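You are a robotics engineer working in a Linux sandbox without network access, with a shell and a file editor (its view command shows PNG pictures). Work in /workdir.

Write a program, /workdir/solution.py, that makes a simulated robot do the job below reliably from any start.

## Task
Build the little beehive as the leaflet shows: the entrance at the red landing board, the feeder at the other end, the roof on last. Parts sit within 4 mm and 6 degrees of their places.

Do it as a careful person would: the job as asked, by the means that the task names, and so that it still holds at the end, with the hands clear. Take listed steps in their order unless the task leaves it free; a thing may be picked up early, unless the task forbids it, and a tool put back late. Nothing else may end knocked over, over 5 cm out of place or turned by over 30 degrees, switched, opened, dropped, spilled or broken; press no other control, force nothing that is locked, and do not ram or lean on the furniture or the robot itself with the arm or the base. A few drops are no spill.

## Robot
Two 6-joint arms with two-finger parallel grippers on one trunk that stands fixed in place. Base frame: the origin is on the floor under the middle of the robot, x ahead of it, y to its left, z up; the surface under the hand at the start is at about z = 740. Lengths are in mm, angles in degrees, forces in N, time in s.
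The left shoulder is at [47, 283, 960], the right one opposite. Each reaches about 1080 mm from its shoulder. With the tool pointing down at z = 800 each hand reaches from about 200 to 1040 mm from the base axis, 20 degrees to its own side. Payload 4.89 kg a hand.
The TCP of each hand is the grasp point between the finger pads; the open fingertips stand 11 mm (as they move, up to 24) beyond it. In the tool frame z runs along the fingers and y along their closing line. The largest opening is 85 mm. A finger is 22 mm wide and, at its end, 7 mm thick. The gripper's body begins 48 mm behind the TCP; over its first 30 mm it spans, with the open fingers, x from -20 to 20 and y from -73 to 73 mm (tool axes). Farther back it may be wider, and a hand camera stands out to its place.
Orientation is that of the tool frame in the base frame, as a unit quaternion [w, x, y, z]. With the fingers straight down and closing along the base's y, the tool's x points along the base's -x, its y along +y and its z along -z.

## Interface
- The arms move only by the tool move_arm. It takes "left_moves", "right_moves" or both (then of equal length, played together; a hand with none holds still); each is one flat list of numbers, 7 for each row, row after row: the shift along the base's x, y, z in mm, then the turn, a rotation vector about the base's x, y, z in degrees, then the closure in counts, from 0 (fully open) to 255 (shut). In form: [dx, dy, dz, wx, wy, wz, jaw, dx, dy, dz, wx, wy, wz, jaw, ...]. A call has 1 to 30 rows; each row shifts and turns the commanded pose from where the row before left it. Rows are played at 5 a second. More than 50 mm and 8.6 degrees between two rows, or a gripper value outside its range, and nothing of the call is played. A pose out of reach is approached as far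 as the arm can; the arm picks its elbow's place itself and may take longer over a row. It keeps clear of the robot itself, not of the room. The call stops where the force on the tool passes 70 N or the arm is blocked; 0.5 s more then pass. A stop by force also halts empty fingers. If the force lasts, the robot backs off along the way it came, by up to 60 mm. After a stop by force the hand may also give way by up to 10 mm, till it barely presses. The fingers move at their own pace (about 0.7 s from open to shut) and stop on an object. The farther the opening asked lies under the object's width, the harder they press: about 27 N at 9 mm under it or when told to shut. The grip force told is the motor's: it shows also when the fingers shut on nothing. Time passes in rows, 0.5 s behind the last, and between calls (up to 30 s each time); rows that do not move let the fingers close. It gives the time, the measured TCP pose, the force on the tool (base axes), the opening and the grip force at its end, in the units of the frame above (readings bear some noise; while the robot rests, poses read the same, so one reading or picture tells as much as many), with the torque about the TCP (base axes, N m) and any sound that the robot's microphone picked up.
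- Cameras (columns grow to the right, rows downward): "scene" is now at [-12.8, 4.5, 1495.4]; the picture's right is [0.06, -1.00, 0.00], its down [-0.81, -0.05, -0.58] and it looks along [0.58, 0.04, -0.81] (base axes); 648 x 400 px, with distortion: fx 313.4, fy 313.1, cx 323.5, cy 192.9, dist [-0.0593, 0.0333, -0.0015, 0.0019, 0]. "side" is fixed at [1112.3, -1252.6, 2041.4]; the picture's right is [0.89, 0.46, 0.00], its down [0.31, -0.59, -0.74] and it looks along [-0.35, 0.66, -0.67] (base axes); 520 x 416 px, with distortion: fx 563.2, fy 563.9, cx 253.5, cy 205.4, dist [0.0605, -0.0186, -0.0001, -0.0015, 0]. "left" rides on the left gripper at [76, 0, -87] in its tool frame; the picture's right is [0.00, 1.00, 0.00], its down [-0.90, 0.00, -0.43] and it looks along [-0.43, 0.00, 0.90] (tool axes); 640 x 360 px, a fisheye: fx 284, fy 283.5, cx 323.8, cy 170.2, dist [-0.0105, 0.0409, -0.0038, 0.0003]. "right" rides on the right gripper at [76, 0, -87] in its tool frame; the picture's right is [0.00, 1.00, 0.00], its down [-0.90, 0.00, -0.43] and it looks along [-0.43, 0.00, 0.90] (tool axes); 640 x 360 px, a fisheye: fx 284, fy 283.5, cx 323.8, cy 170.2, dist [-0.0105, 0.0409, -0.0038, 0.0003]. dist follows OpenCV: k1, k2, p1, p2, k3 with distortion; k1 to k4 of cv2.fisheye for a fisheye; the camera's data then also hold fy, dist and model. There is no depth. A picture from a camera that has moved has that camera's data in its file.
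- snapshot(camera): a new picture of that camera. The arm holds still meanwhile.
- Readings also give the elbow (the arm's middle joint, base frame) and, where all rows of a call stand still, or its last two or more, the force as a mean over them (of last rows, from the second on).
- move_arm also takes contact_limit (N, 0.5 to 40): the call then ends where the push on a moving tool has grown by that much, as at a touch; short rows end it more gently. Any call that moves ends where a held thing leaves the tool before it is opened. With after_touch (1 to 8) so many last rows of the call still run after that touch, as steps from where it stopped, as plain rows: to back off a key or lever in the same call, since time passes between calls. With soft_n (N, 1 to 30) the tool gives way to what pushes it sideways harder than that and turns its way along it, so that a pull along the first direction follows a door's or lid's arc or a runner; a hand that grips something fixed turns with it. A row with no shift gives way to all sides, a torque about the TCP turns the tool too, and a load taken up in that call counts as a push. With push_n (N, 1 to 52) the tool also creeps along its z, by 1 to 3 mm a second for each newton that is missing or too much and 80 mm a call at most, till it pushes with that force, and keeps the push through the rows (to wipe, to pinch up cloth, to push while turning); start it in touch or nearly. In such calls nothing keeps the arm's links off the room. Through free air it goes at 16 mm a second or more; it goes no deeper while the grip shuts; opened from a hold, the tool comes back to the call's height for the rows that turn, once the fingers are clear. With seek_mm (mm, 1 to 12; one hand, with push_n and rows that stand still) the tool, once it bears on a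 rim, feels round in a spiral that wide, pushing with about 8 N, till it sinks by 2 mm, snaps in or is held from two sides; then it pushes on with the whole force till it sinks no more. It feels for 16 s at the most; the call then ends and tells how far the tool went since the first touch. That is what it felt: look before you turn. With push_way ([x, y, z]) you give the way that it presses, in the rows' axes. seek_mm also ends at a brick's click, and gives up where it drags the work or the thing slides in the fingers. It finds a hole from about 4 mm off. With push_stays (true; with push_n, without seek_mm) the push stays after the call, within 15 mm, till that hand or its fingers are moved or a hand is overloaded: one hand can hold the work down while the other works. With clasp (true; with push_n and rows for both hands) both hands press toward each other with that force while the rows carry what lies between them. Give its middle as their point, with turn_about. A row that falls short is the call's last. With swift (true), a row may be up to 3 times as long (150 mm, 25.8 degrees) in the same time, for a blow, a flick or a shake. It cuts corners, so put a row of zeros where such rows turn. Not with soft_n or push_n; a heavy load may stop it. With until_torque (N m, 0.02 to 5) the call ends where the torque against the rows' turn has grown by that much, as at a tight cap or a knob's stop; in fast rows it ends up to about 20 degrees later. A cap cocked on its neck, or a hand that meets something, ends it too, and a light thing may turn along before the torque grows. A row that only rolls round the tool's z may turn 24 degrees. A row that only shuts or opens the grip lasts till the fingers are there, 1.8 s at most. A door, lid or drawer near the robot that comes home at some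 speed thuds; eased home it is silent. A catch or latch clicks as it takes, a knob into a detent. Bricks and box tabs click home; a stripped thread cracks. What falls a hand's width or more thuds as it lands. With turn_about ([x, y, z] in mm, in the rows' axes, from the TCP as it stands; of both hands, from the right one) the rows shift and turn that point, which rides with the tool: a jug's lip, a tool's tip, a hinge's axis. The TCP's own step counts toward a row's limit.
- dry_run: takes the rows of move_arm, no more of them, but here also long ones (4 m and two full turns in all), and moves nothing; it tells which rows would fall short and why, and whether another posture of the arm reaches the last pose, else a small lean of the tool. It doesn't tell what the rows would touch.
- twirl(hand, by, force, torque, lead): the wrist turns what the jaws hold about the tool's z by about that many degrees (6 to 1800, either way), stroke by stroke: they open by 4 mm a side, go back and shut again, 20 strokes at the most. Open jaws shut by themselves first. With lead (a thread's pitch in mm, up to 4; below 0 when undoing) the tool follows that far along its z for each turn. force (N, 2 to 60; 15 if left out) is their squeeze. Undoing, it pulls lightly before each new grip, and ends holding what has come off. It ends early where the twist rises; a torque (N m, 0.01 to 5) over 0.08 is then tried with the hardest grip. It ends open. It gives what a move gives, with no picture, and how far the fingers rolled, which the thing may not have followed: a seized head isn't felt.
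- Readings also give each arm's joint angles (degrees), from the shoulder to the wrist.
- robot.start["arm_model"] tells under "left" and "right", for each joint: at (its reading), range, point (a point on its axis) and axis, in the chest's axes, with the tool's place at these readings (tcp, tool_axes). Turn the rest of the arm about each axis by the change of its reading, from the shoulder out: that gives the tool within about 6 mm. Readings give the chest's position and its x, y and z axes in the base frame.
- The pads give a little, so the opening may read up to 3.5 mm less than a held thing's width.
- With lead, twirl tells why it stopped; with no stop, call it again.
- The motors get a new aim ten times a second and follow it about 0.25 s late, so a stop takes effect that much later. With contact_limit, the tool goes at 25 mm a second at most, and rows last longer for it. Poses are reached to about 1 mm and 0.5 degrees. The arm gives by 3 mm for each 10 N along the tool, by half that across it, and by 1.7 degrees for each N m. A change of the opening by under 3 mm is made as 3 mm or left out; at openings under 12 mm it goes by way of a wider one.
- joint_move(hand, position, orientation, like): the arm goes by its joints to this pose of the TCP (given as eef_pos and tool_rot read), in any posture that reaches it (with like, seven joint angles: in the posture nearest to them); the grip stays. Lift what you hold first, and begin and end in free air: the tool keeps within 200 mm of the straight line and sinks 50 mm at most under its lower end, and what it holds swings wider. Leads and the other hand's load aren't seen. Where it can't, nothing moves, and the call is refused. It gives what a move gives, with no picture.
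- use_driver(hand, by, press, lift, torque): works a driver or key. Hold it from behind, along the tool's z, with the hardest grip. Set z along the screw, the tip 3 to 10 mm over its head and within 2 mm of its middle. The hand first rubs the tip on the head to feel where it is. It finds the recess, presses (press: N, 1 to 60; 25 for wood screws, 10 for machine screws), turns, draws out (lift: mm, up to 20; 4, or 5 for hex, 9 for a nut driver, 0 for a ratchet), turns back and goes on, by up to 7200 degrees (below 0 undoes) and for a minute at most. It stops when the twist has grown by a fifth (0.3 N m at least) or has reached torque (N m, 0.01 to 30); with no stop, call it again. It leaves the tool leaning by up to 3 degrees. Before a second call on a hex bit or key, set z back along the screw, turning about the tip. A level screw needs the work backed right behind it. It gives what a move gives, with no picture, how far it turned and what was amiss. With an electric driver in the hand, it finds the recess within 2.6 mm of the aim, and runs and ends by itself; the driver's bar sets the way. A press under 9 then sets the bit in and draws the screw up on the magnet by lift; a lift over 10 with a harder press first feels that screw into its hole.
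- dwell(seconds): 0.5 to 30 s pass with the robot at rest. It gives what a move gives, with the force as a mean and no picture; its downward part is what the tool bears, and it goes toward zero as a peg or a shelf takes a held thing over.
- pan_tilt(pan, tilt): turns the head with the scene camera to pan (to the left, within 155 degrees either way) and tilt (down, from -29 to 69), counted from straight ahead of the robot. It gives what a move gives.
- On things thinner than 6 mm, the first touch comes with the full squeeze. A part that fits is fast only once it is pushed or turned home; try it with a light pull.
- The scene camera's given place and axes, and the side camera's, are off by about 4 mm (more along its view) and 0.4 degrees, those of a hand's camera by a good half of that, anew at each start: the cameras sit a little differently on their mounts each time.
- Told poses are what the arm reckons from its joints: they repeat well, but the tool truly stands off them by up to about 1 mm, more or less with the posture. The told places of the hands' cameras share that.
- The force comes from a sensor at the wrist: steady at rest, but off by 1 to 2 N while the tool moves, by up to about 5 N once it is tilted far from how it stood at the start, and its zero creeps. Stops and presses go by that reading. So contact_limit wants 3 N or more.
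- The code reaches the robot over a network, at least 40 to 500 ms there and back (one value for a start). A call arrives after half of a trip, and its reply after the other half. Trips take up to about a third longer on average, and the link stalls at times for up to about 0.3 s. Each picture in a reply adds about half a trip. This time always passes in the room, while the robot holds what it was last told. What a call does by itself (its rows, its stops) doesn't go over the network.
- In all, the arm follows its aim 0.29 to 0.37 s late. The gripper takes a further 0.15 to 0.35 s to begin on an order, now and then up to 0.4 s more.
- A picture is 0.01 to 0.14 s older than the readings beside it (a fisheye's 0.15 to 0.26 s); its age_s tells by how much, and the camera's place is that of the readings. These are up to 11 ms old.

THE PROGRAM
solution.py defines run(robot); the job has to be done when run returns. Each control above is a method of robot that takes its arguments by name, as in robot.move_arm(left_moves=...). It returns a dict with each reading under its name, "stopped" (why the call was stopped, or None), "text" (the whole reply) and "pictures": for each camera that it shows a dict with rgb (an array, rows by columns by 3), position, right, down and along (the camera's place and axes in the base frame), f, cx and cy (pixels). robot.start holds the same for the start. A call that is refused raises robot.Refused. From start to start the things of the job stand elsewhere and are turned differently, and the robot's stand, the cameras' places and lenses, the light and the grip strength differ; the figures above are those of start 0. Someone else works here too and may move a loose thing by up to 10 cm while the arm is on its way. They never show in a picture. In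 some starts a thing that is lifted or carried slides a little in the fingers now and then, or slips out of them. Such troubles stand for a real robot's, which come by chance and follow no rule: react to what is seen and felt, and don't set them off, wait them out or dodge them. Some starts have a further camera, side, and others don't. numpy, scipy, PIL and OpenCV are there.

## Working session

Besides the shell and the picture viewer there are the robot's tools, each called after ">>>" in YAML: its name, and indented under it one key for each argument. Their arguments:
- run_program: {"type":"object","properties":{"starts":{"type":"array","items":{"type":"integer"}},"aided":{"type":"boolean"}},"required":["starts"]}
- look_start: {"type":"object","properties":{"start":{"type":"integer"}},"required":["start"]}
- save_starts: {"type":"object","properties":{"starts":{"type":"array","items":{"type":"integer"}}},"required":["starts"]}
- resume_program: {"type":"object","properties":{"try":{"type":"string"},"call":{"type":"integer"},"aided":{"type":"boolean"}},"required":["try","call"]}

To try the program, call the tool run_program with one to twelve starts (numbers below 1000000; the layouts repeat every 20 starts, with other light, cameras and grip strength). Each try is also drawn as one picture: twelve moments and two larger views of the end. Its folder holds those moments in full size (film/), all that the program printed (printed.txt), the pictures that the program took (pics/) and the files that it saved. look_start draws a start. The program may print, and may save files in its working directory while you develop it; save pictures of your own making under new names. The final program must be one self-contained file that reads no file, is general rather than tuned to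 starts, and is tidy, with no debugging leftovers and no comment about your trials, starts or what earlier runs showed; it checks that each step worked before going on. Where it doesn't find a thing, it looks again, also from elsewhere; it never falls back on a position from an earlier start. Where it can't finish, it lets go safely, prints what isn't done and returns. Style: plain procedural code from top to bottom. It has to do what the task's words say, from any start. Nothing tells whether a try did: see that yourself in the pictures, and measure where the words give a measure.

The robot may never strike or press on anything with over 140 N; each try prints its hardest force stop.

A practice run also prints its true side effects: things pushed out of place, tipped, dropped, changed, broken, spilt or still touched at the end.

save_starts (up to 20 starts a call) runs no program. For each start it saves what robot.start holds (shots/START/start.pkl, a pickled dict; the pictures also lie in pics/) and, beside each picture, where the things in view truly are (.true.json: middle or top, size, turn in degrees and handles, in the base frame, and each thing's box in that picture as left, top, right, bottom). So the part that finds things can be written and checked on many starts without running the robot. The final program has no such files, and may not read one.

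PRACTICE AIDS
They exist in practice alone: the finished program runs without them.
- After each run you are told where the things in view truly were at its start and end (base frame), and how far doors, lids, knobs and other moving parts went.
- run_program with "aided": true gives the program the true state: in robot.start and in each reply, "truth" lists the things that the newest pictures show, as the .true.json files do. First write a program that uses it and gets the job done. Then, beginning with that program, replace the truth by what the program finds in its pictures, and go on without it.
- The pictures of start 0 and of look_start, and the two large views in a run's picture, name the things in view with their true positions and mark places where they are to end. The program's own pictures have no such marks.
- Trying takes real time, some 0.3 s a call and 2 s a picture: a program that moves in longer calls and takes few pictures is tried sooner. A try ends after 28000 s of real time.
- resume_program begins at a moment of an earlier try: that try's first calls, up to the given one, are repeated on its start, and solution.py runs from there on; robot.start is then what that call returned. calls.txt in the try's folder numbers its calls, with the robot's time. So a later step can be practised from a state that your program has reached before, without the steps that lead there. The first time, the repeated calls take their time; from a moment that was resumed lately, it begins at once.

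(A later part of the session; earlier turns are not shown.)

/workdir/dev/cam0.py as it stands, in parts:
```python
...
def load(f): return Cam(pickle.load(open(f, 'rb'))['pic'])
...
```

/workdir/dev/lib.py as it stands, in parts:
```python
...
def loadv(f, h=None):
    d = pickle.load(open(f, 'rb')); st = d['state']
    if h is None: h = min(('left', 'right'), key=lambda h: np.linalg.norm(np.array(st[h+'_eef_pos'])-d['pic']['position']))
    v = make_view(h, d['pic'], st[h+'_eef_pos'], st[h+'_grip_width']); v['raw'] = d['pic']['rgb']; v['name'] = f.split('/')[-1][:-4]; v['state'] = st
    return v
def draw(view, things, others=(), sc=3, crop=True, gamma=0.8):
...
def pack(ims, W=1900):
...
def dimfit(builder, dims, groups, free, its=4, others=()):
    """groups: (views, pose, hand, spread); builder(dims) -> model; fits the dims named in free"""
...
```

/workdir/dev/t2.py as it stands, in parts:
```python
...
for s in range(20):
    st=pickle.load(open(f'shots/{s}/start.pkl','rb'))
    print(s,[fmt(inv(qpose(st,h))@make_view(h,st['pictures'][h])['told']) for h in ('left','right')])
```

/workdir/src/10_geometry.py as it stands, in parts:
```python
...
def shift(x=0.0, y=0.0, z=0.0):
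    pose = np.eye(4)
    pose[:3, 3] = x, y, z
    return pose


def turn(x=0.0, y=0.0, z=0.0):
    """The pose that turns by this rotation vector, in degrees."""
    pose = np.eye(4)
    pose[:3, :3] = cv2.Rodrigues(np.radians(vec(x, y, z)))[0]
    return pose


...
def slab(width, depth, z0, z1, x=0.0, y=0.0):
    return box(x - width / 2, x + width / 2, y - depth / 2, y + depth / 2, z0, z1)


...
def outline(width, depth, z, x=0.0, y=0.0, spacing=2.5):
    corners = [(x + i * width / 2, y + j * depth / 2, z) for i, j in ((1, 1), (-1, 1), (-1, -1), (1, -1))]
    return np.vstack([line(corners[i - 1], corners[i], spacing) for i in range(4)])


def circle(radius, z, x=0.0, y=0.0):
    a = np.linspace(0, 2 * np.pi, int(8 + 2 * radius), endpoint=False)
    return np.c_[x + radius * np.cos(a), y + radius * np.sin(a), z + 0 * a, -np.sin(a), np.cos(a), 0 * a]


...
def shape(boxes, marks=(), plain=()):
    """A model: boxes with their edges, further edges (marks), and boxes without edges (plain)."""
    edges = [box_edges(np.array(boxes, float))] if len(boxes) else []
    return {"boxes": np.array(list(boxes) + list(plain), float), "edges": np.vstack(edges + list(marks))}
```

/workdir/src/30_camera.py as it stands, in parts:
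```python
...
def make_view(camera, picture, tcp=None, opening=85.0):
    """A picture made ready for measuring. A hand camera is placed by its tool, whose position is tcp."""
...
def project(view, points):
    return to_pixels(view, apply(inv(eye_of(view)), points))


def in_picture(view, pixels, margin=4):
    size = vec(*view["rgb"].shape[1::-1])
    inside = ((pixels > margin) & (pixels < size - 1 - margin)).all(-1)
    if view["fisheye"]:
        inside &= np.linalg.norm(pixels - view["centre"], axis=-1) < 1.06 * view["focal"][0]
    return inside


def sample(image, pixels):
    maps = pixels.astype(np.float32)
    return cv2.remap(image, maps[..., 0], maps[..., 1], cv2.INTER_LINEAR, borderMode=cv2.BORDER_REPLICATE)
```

View /workdir/v/a.png

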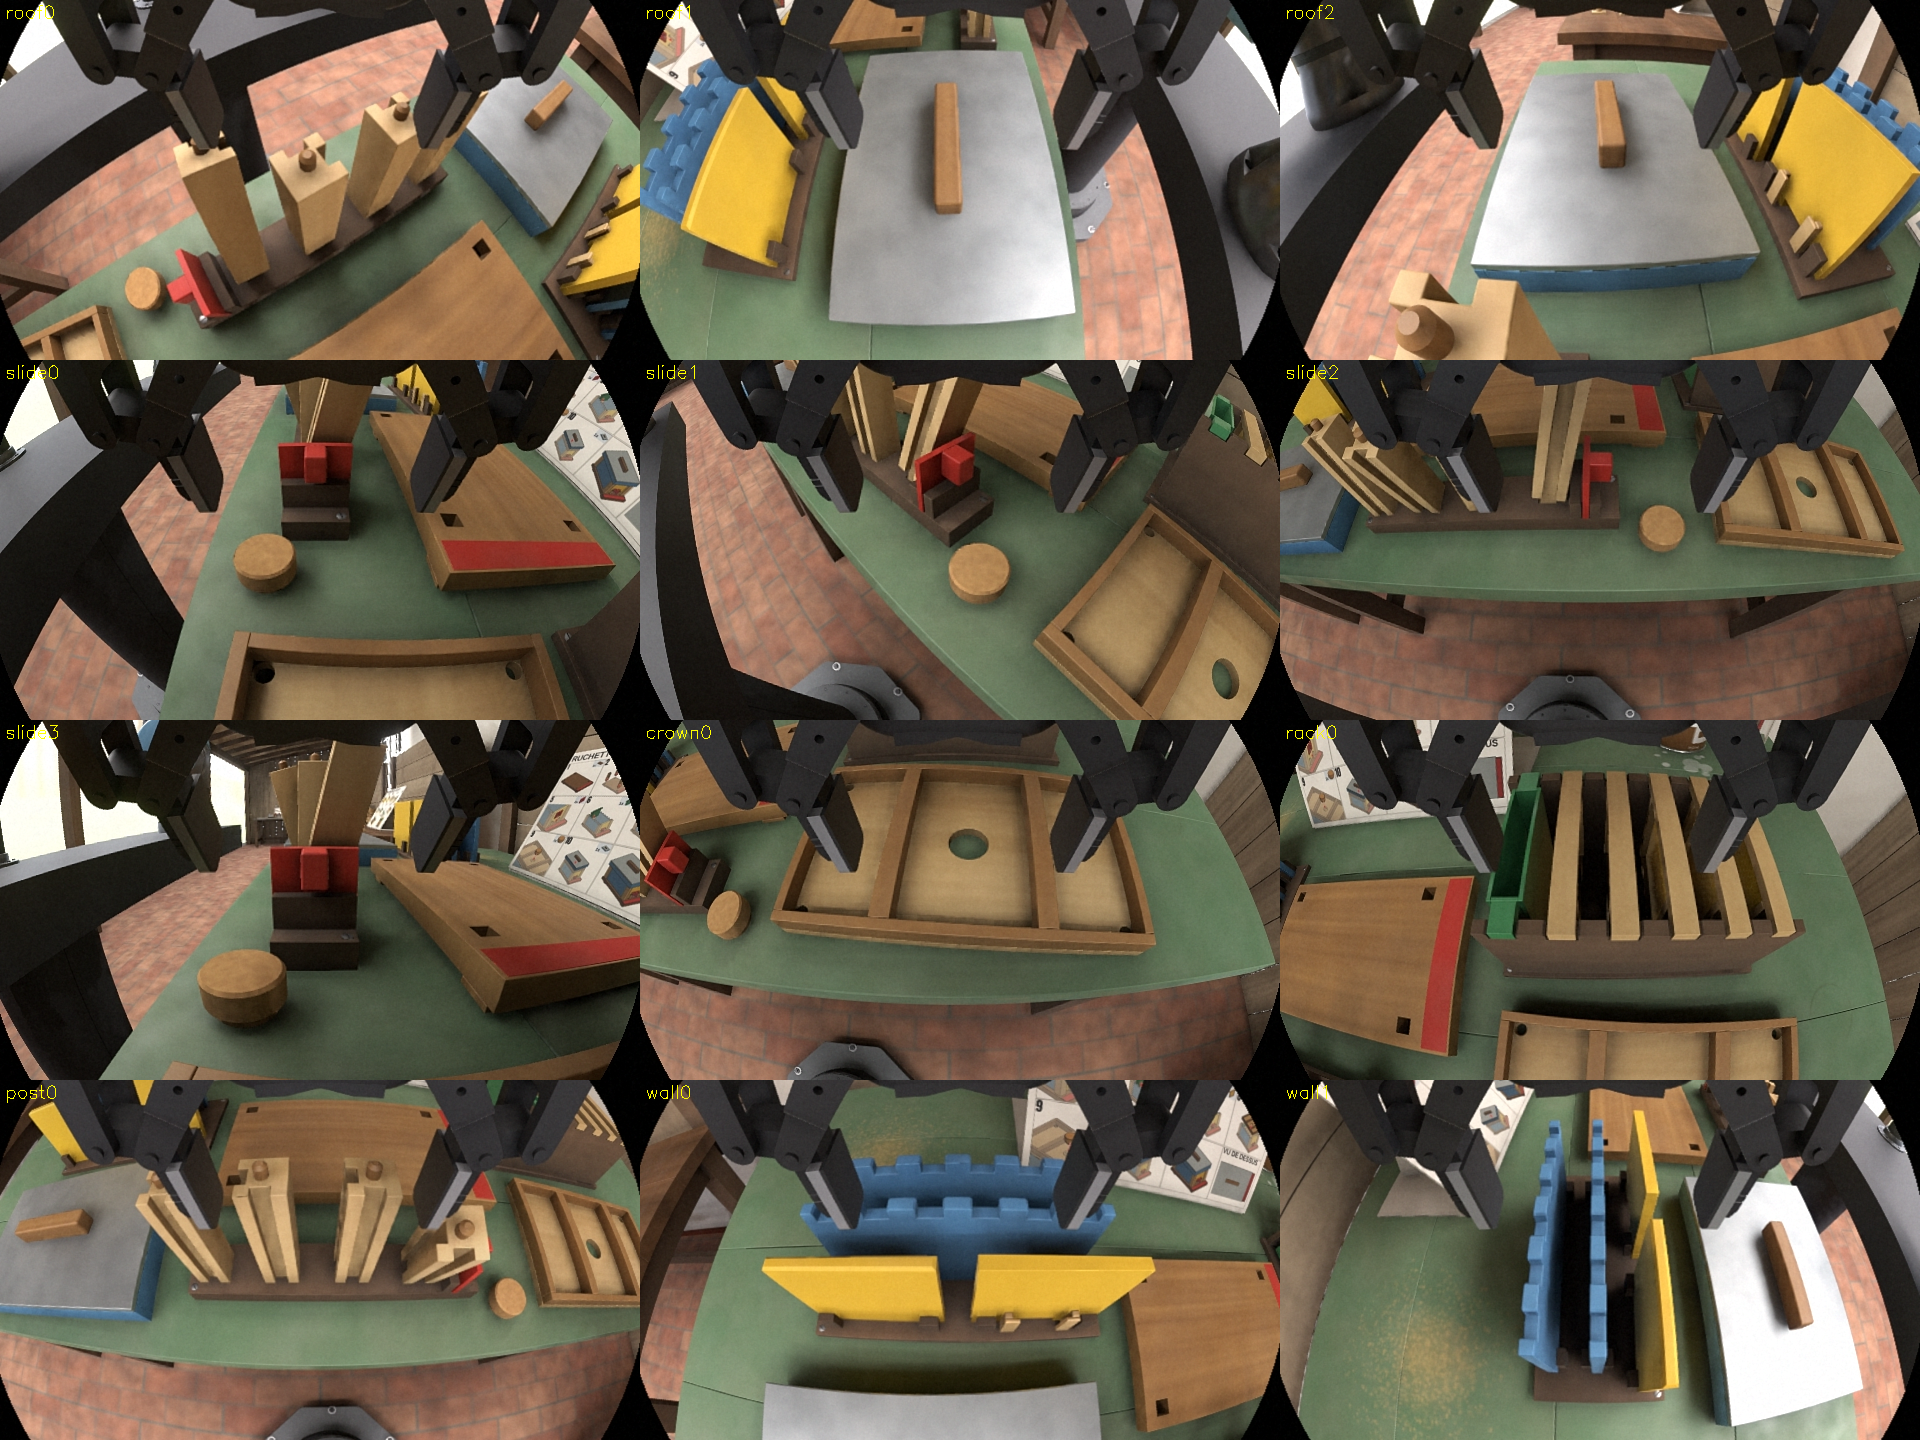

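View /workdir/v/b.png

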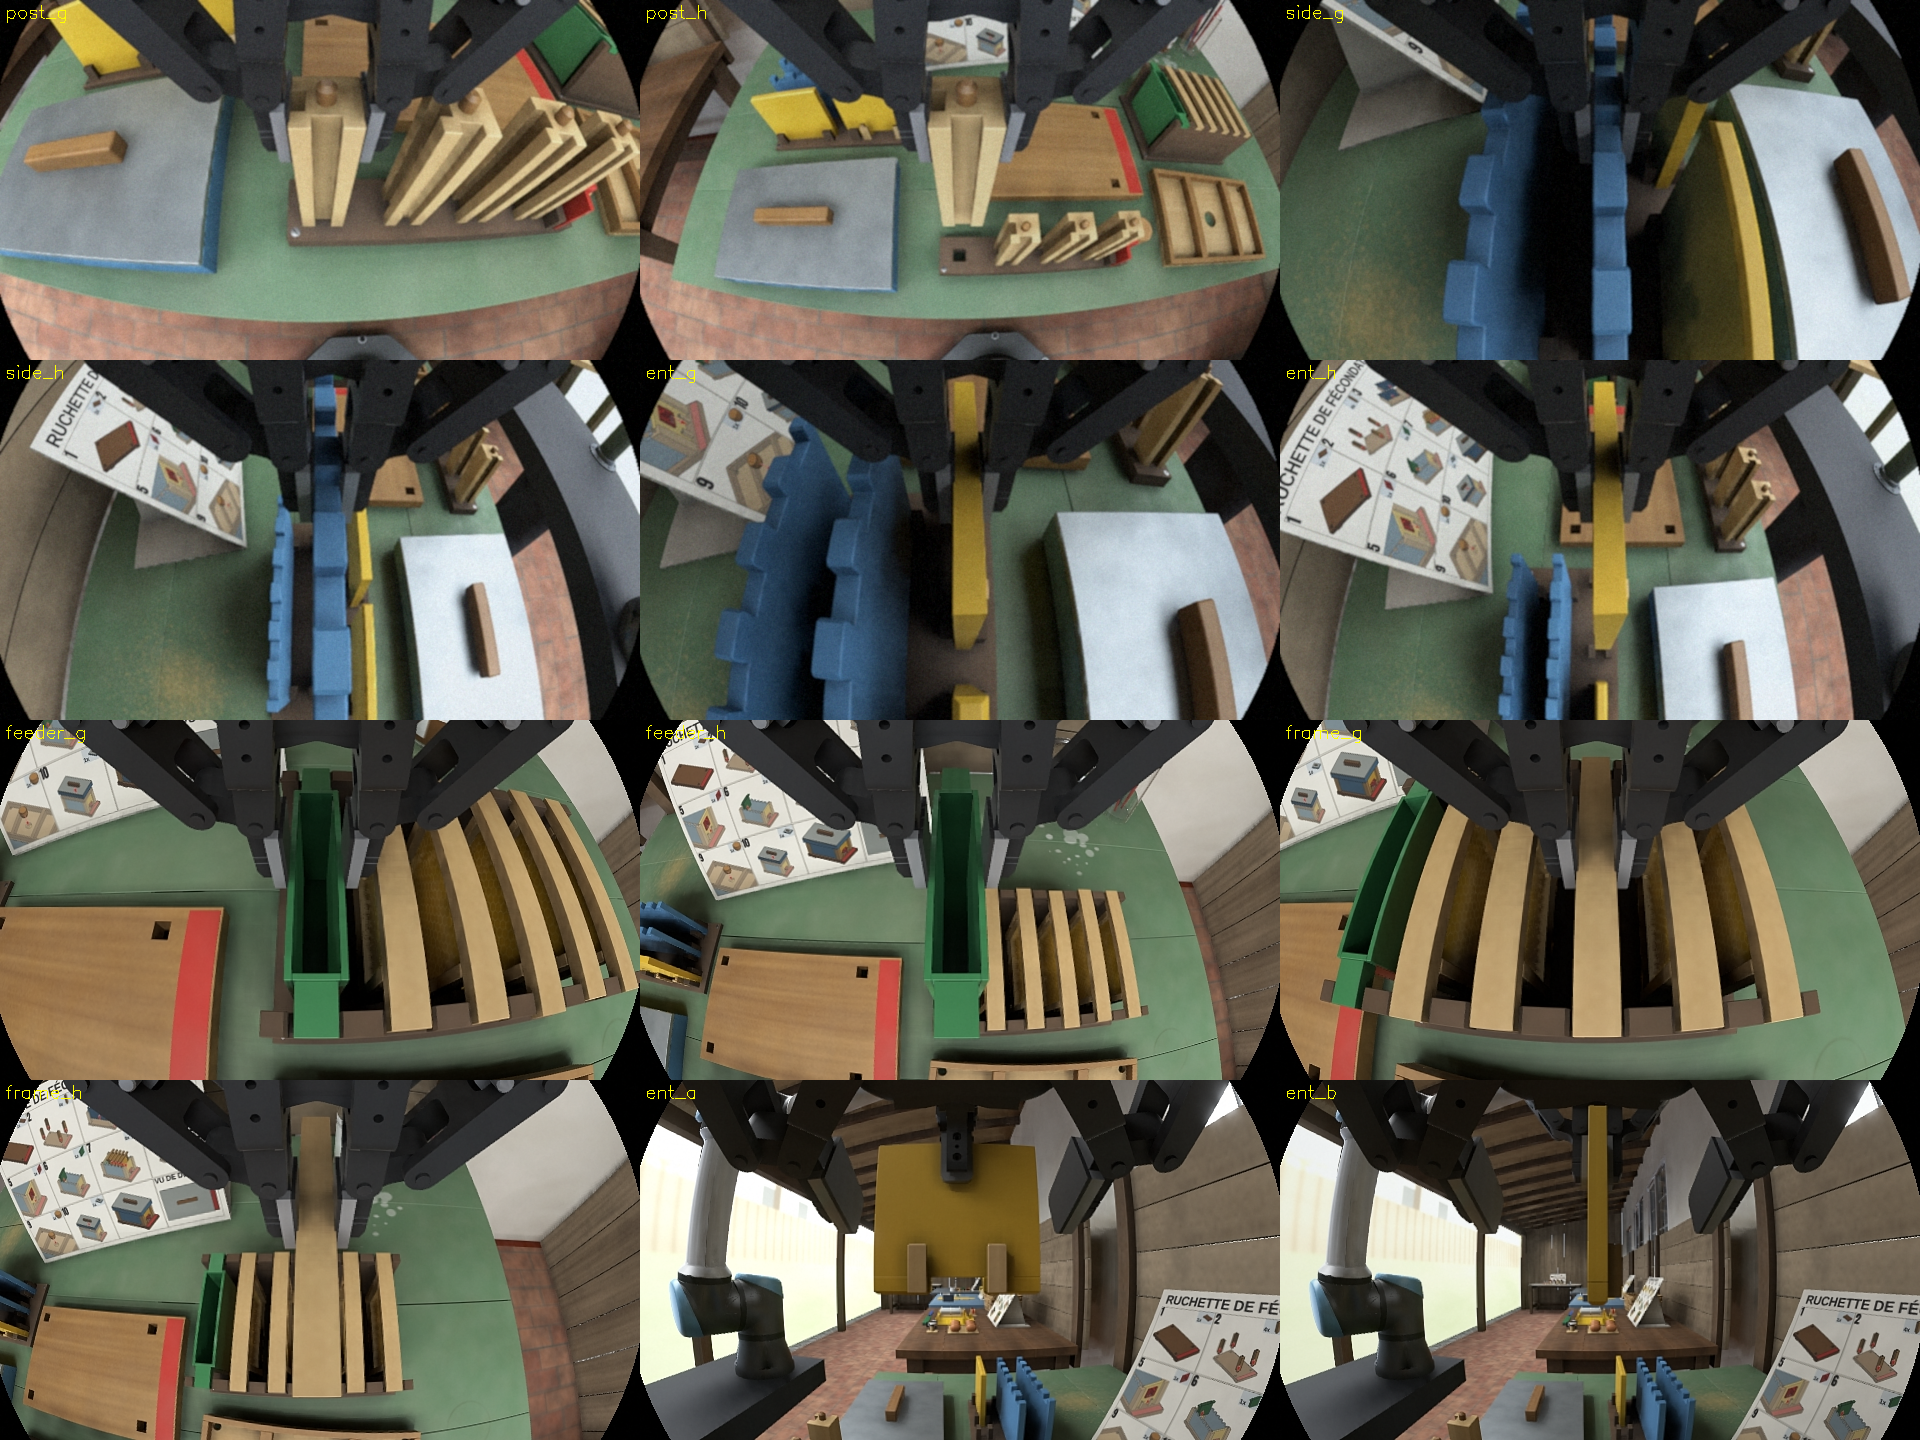

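```bash
cd /workdir; cat > dev/t5.py <<'E'
exec(open('/workdir/dev/lib.py').read())
MOUNT.update(pickle.load(open('dev/mount16.pkl','rb')))
R='runs/005_start16/'
vs=[loadv(R+n+'.pkl') for n in ('roof1','roof2','roof0','wall1','post0','wall0')]
def roof(d): return shape([slab(d['L'],d['W'],d['h0'],d['h']), slab(d['l'],d['w'],d['h'],d['t'])], plain=[slab(d['L']-4,d['W']-4,0,d['h0'])], marks=[outline(d['L2'],d['W2'],0)])
dims=dict(L=282,W=181,h0=33,h=35.5,l=112,w=19,t=55,L2=278,W2=177)
th=dimfit(roof,dims,[(vs,shift(408,343,740)@turn(z=-88),None,(4,4,.01,.01,.01,2))],['L','W','h','l','w','t','L2','W2'],its=6)
ims=[draw(v,th,sc=2) for v in vs[:4]]
vs=[loadv(R+n+'.pkl') for n in ('slide0','slide1','slide2','slide3','crown0')]
def cork(d): return shape([],[circle(d['r'],d['h']),circle(d['r2'],d['h2'])],[slab(24,24,0,d['h']-1)])
dims=dict(r=17,h=22,r2=18.5,h2=8)
th=dimfit(cork,dims,[(vs,shift(338.5,-139,740),None,(3,3,.01,.01,.01,.01))],['r','h','r2','h2'],its=6)
ims+=[draw(v,th,sc=4) for v in vs]
cv2.imwrite('v/a.png',pack(ims))
E
python dev/t5.py
```

```text
{'L': '281.51+-0.07', 'W': '179.26+-0.07', 'h': '36.53+-0.06', 'l': '118.94+-0.18', 'w': '18.58+-0.08', 't': '58.75+-0.08', 'L2': '279.71+-0.18', 'W2': '178.68+-0.18'}
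  pose [407.84, 341.82, 740.0, 0.03, 0.02, -88.08]
{'r': '18.92+-0.03', 'h': '21.17+-0.06', 'r2': '18.89+-0.06', 'h2': '8.85+-0.12'}
  pose [338.45, -139.25, 740.0, 0.0, -0.0, 0.0]
```

View /workdir/v/a.png

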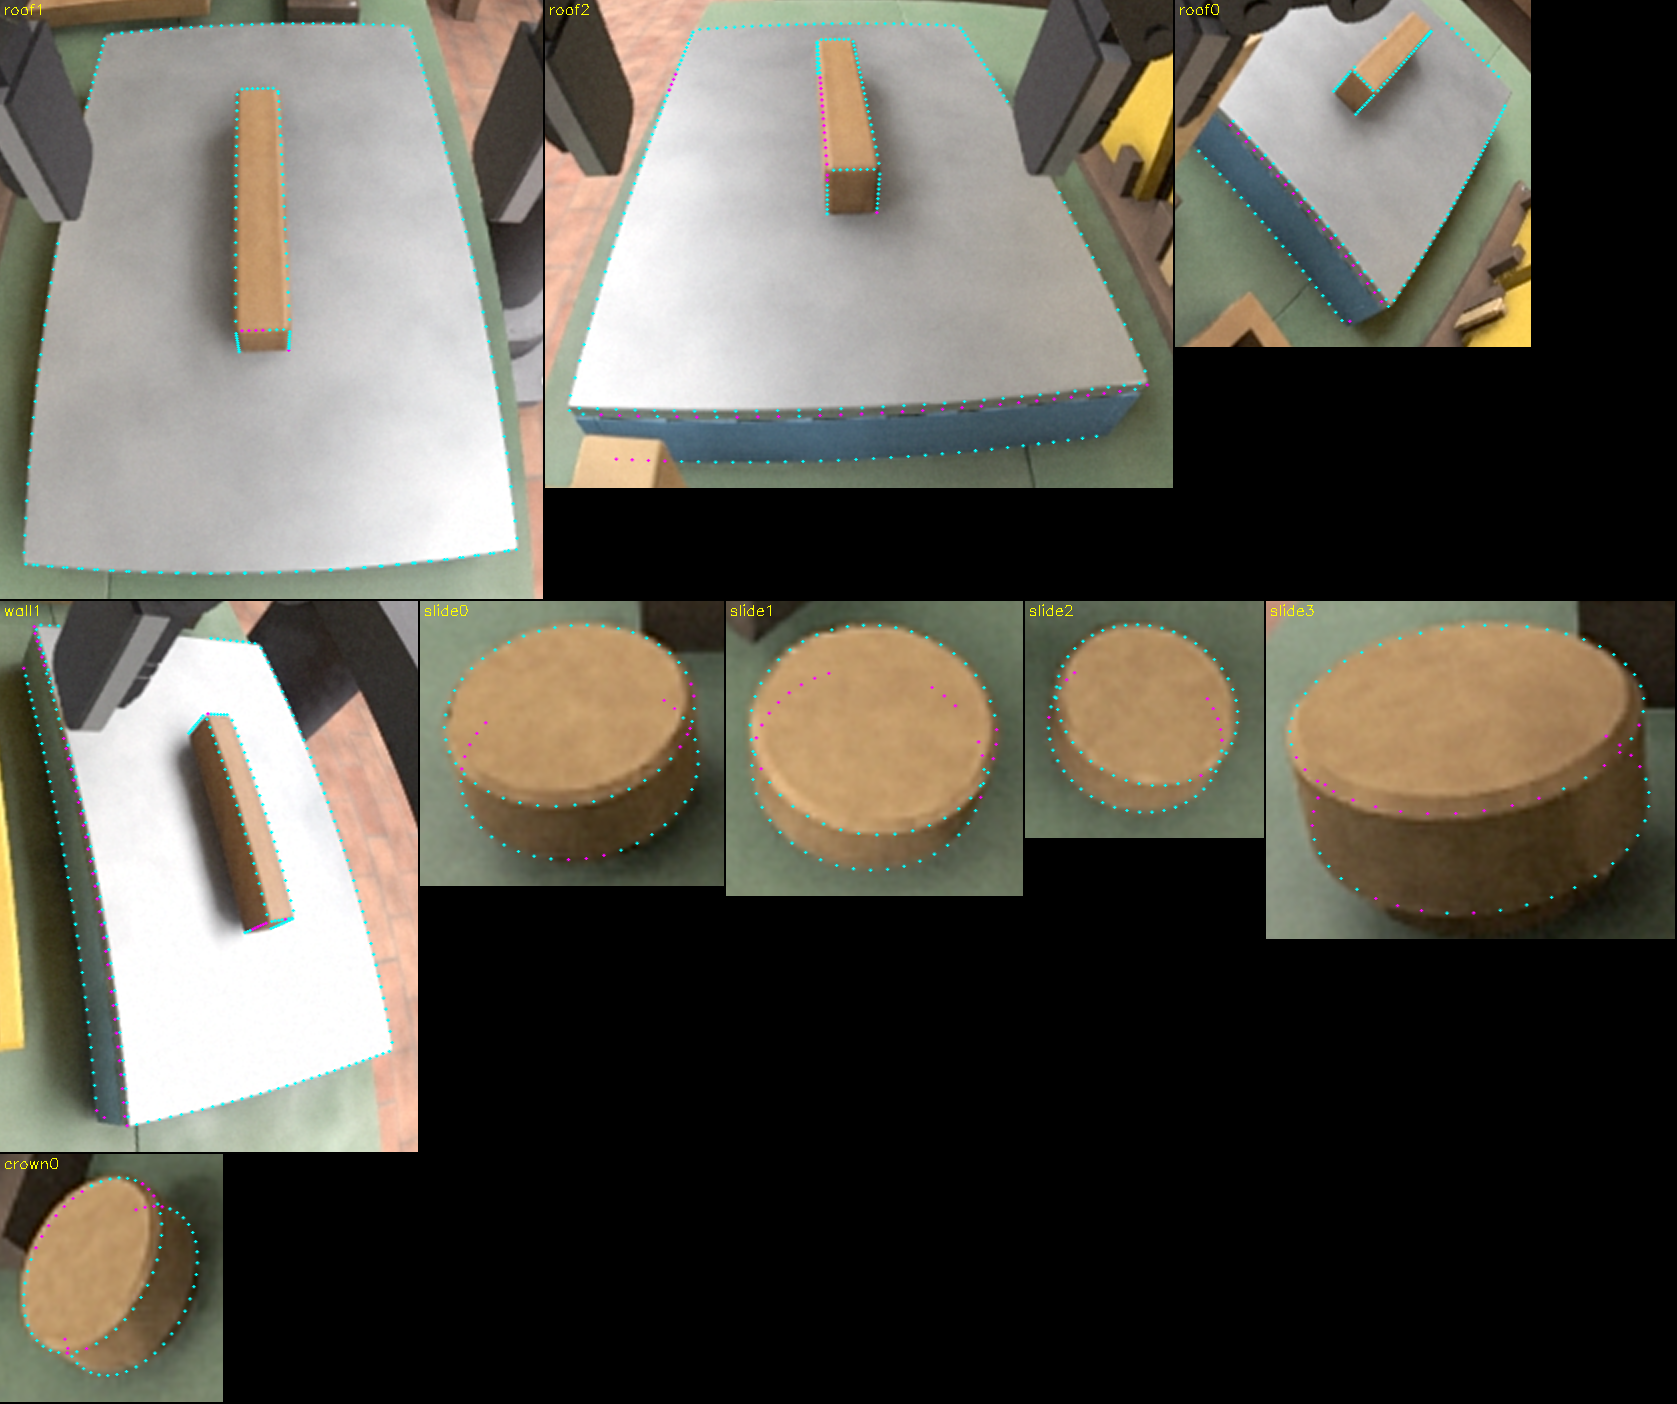

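```bash
cd /workdir; cat > dev/t6.py <<'E'
exec(open('/workdir/dev/lib.py').read())
ims=[]
for s in range(20):
    d=pickle.load(open(f'shots/{s}/start.pkl','rb')); p=d['pictures']['scene']
    v=make_view('scene',p)
    c=project(v,vec(600,0,760)); 
    im=p['rgb'][:,:,::-1]
    x0=int(np.clip(c[0]-235,0,648-470)); y0=int(np.clip(c[1]-150,0,400-290))
    im=im[y0:y0+290,x0:x0+470].copy(); cv2.putText(im,str(s),(5,20),0,.7,(0,255,255),2); ims.append(im)
cv2.imwrite('v/a.png',pack(ims))
E
python dev/t6.py
```

```text
(no output)
```

View /workdir/v/a.png

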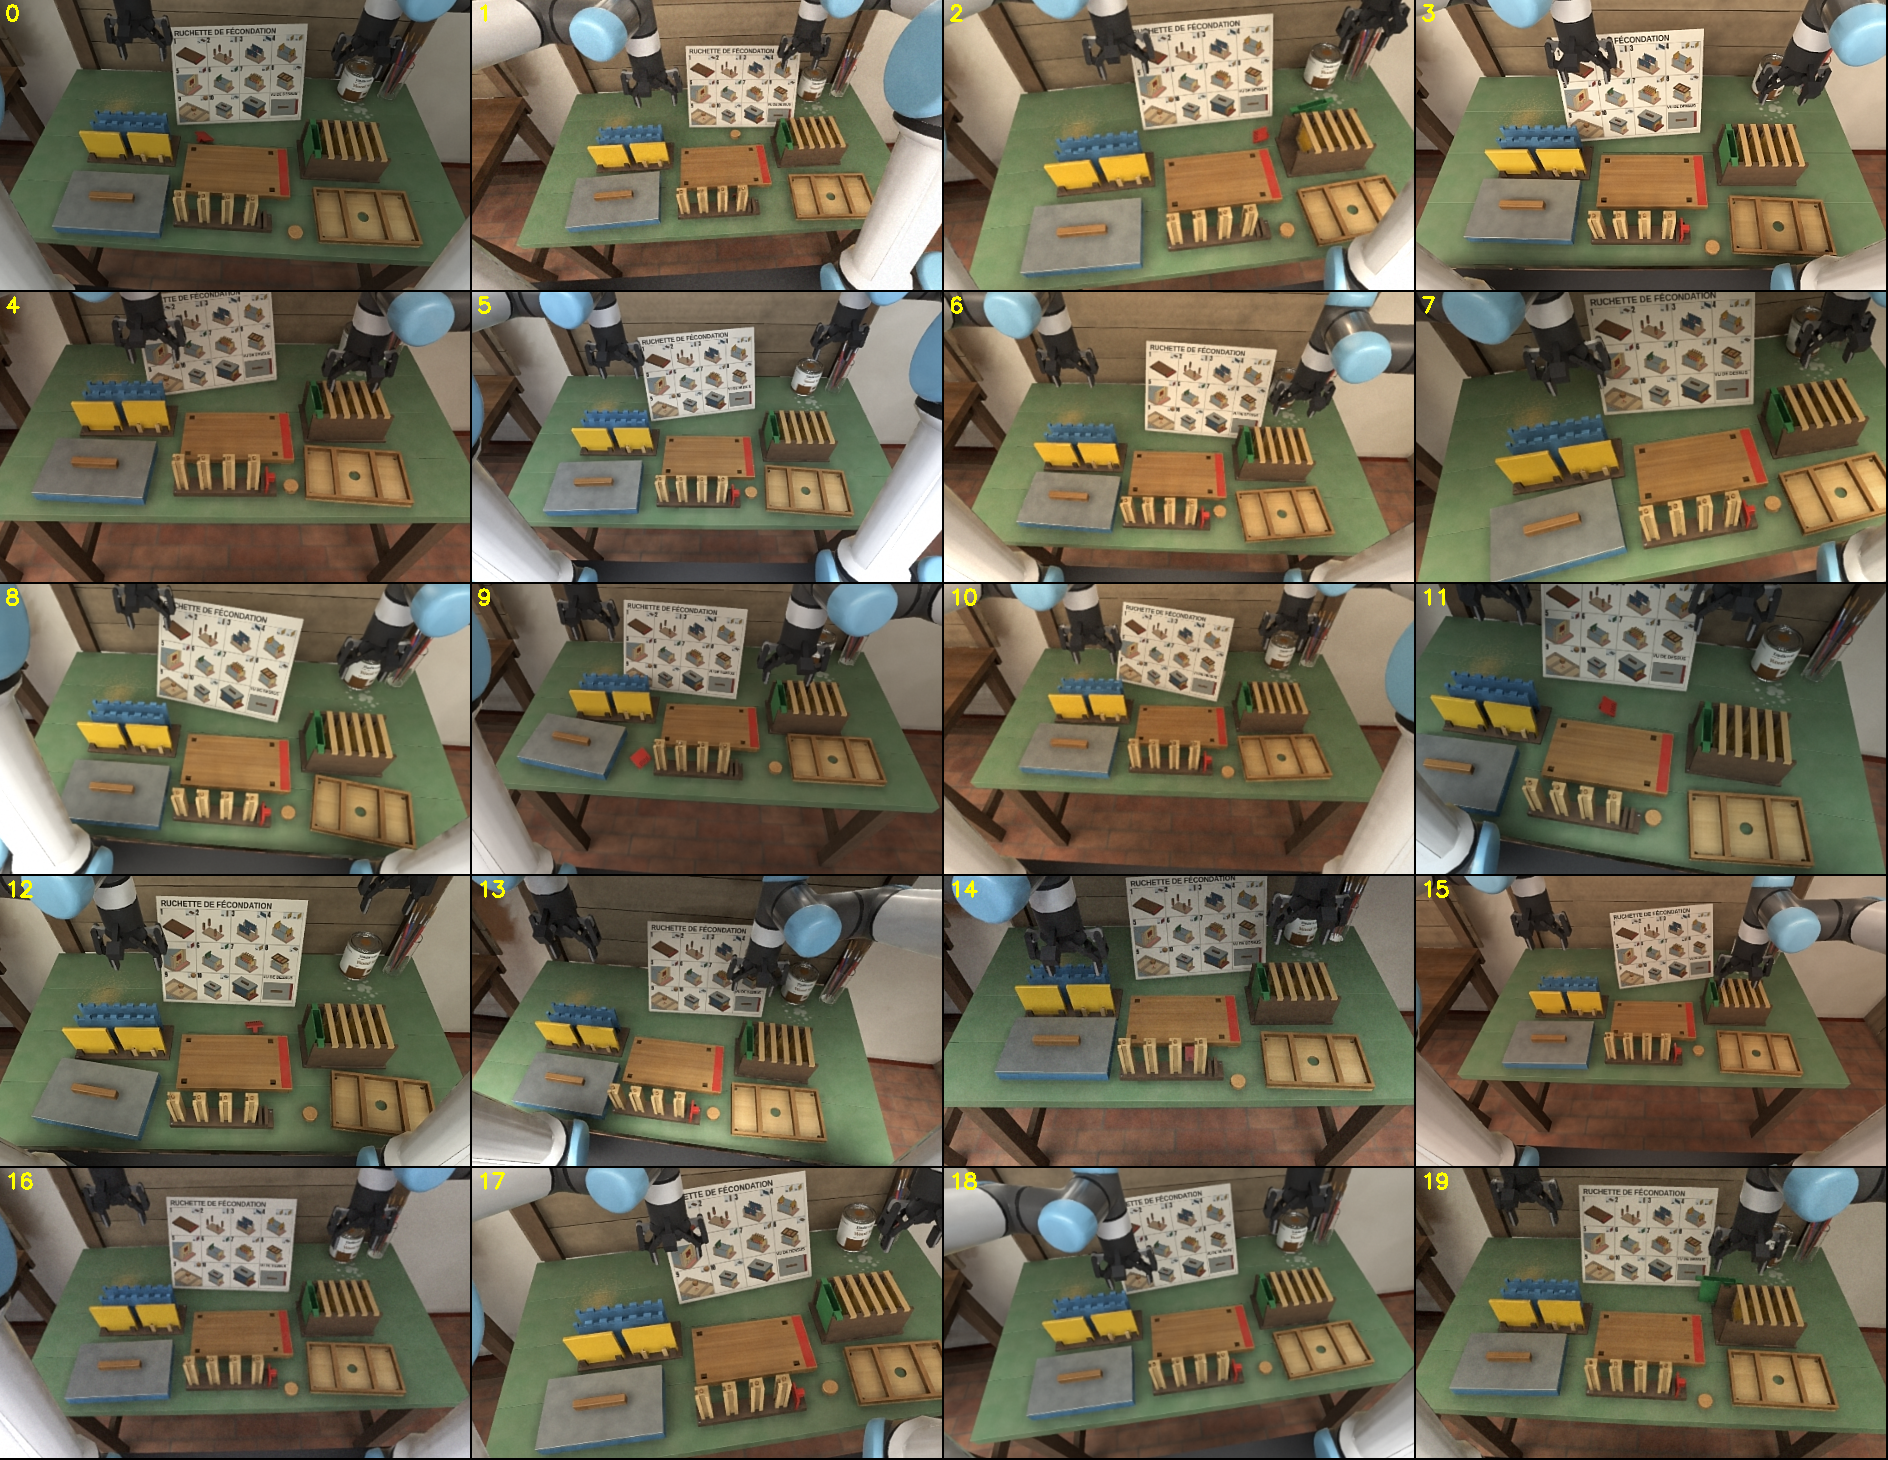

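```bash
cd /workdir; cat > dev/t7.py <<'E'
exec(open('/workdir/dev/lib.py').read())
import json, collections
OFF={0:(0,0),5:(0,0),16:(0,0),19:(0,0),1:(0,-50),18:(0,-50),2:(-50,-100),7:(-50,-100),17:(-50,-100),3:(-100,0),8:(-100,0),12:(-100,0),4:(100,0),9:(100,0),10:(100,0),14:(100,0),15:(100,0),6:(-50,0),11:(-100,100),13:(-100,100)}
data=collections.defaultdict(list)
for s in range(20):
    d=pickle.load(open(f'shots/{s}/start.pkl','rb'))
    ox,oy=OFF[s]
    spots={'table':[(500,-180,740),(660,150,740),(330,190,740),(500,200,740)],'floor':[(535,10,764),(560,50,764),(520,-40,764)],'red':[(535,-143,764),(560,-143,764),(510,-143,764)],
      'blue':[(610,318,857),(652,318,857),(610,354,857)],'yellow':[(563,388,820),(563,248,820),(563,268,820)],'frame':[(602,-297,846),(602,-333,846),(580,-369,846)],
      'roof':[(440,343,776),(380,343,776),(450,300,776)],'feeder':[(540,-225,846),(664,-225,846),(542,-225,846)],'rack':[(530,-300,800),(530,-330,790),(530,-280,790)],'post':[(378,122,868),(378,64,868),(378,6,868),(378,-52,868)]}
    for c in ('scene','left','right'):
        v=make_view(c,d['pictures'][c])
        for k,p in spots.items():
            px=project(v,np.array(p,float)+vec(ox,oy,0)); ok=in_picture(v,px)
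            if ok.sum()<2: continue
            col=np.median(sample(v['rgb'],px[ok][None])[0],0)
            hsv=cv2.cvtColor(col[None,None].astype(np.float32),cv2.COLOR_RGB2HSV)[0,0]
            data[k,c=='scene'].append(hsv)
for k,v in sorted(data.items()):
    v=np.array(v); v[:,0]=(v[:,0]+60)%360-60
    print(k,len(v),*[np.percentile(v[:,i],[5,20,50,80,95]) for i in range(3)])
E
python dev/t7.py
```

```text
('blue', False) 22 [176.97 201.5  204.2  206.41 208.39] [0.28 0.34 0.39 0.46 0.48] [0.38 0.53 0.64 0.72 0.78]
('blue', True) 20 [197.63 202.62 204.19 206.76 209.26] [0.3  0.37 0.43 0.47 0.5 ] [0.36 0.39 0.46 0.54 0.6 ]
('feeder', False) 20 [ 78.42 112.67 120.54 128.66 130.48] [0.4  0.41 0.43 0.47 0.51] [0.21 0.4  0.51 0.57 0.65]
('feeder', True) 20 [ 36.02 100.49 116.29 124.88 131.64] [0.33 0.39 0.43 0.48 0.66] [0.25 0.28 0.39 0.43 0.48]
('floor', False) 37 [28.21 29.66 31.04 32.3  32.95] [0.49 0.52 0.55 0.59 0.62] [0.56 0.63 0.69 0.75 0.88]
('floor', True) 20 [27.71 28.88 30.38 31.1  31.64] [0.53 0.56 0.59 0.61 0.64] [0.48 0.51 0.56 0.63 0.69]
('frame', False) 23 [33.26 34.35 35.92 37.32 41.02] [0.39 0.42 0.47 0.52 0.59] [0.46 0.62 0.75 0.87 1.  ]
('frame', True) 20 [32.07 33.63 35.83 36.68 36.96] [0.44 0.46 0.5  0.54 0.7 ] [0.32 0.4  0.57 0.67 0.8 ]
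('post', False) 8 [31.59 33.31 36.05 36.99 38.31] [0.44 0.45 0.48 0.51 0.6 ] [0.55 0.7  0.77 0.85 0.9 ]
('post', True) 20 [30.79 32.56 35.   36.67 37.47] [0.41 0.45 0.5  0.54 0.58] [0.48 0.53 0.68 0.8  0.85]
('rack', False) 20 [25.83 26.72 29.03 31.48 38.08] [0.31 0.35 0.41 0.44 0.47] [0.31 0.35 0.42 0.49 0.66]
('rack', True) 20 [26.66 27.78 28.65 30.47 31.74] [0.35 0.4  0.44 0.48 0.51] [0.25 0.29 0.31 0.38 0.42]
('red', False) 36 [4.17 4.79 5.78 6.69 7.11] [0.66 0.67 0.72 0.75 0.77] [0.66 0.75 0.82 0.9  0.98]
('red', True) 20 [ 5.13  5.62  6.34  7.39 11.41] [0.68 0.72 0.75 0.77 0.79] [0.55 0.62 0.65 0.76 0.82]
('roof', False) 8 [30.58 30.92 39.3  45.85 70.55] [0.04 0.09 0.18 0.44 0.57] [0.44 0.48 0.57 0.71 0.74]
('roof', True) 20 [24.72 30.88 40.85 50.91 72.59] [0.08 0.1  0.15 0.3  0.48] [0.39 0.42 0.46 0.54 0.58]
('table', False) 30 [ 22.42  49.1   73.14  94.79 103.98] [0.24 0.25 0.3  0.35 0.48] [0.36 0.4  0.44 0.51 0.59]
('table', True) 20 [ 61.6   77.46  83.26  96.45 109.35] [0.17 0.23 0.29 0.31 0.35] [0.29 0.32 0.38 0.41 0.44]
('yellow', False) 26 [40.71 42.89 44.82 47.28 50.3 ] [0.55 0.62 0.69 0.73 0.77] [0.7  0.8  0.89 0.98 1.  ]
('yellow', True) 20 [41.42 42.08 43.54 44.96 45.45] [0.75 0.76 0.78 0.8  0.81] [0.64 0.72 0.78 0.91 0.95]
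```

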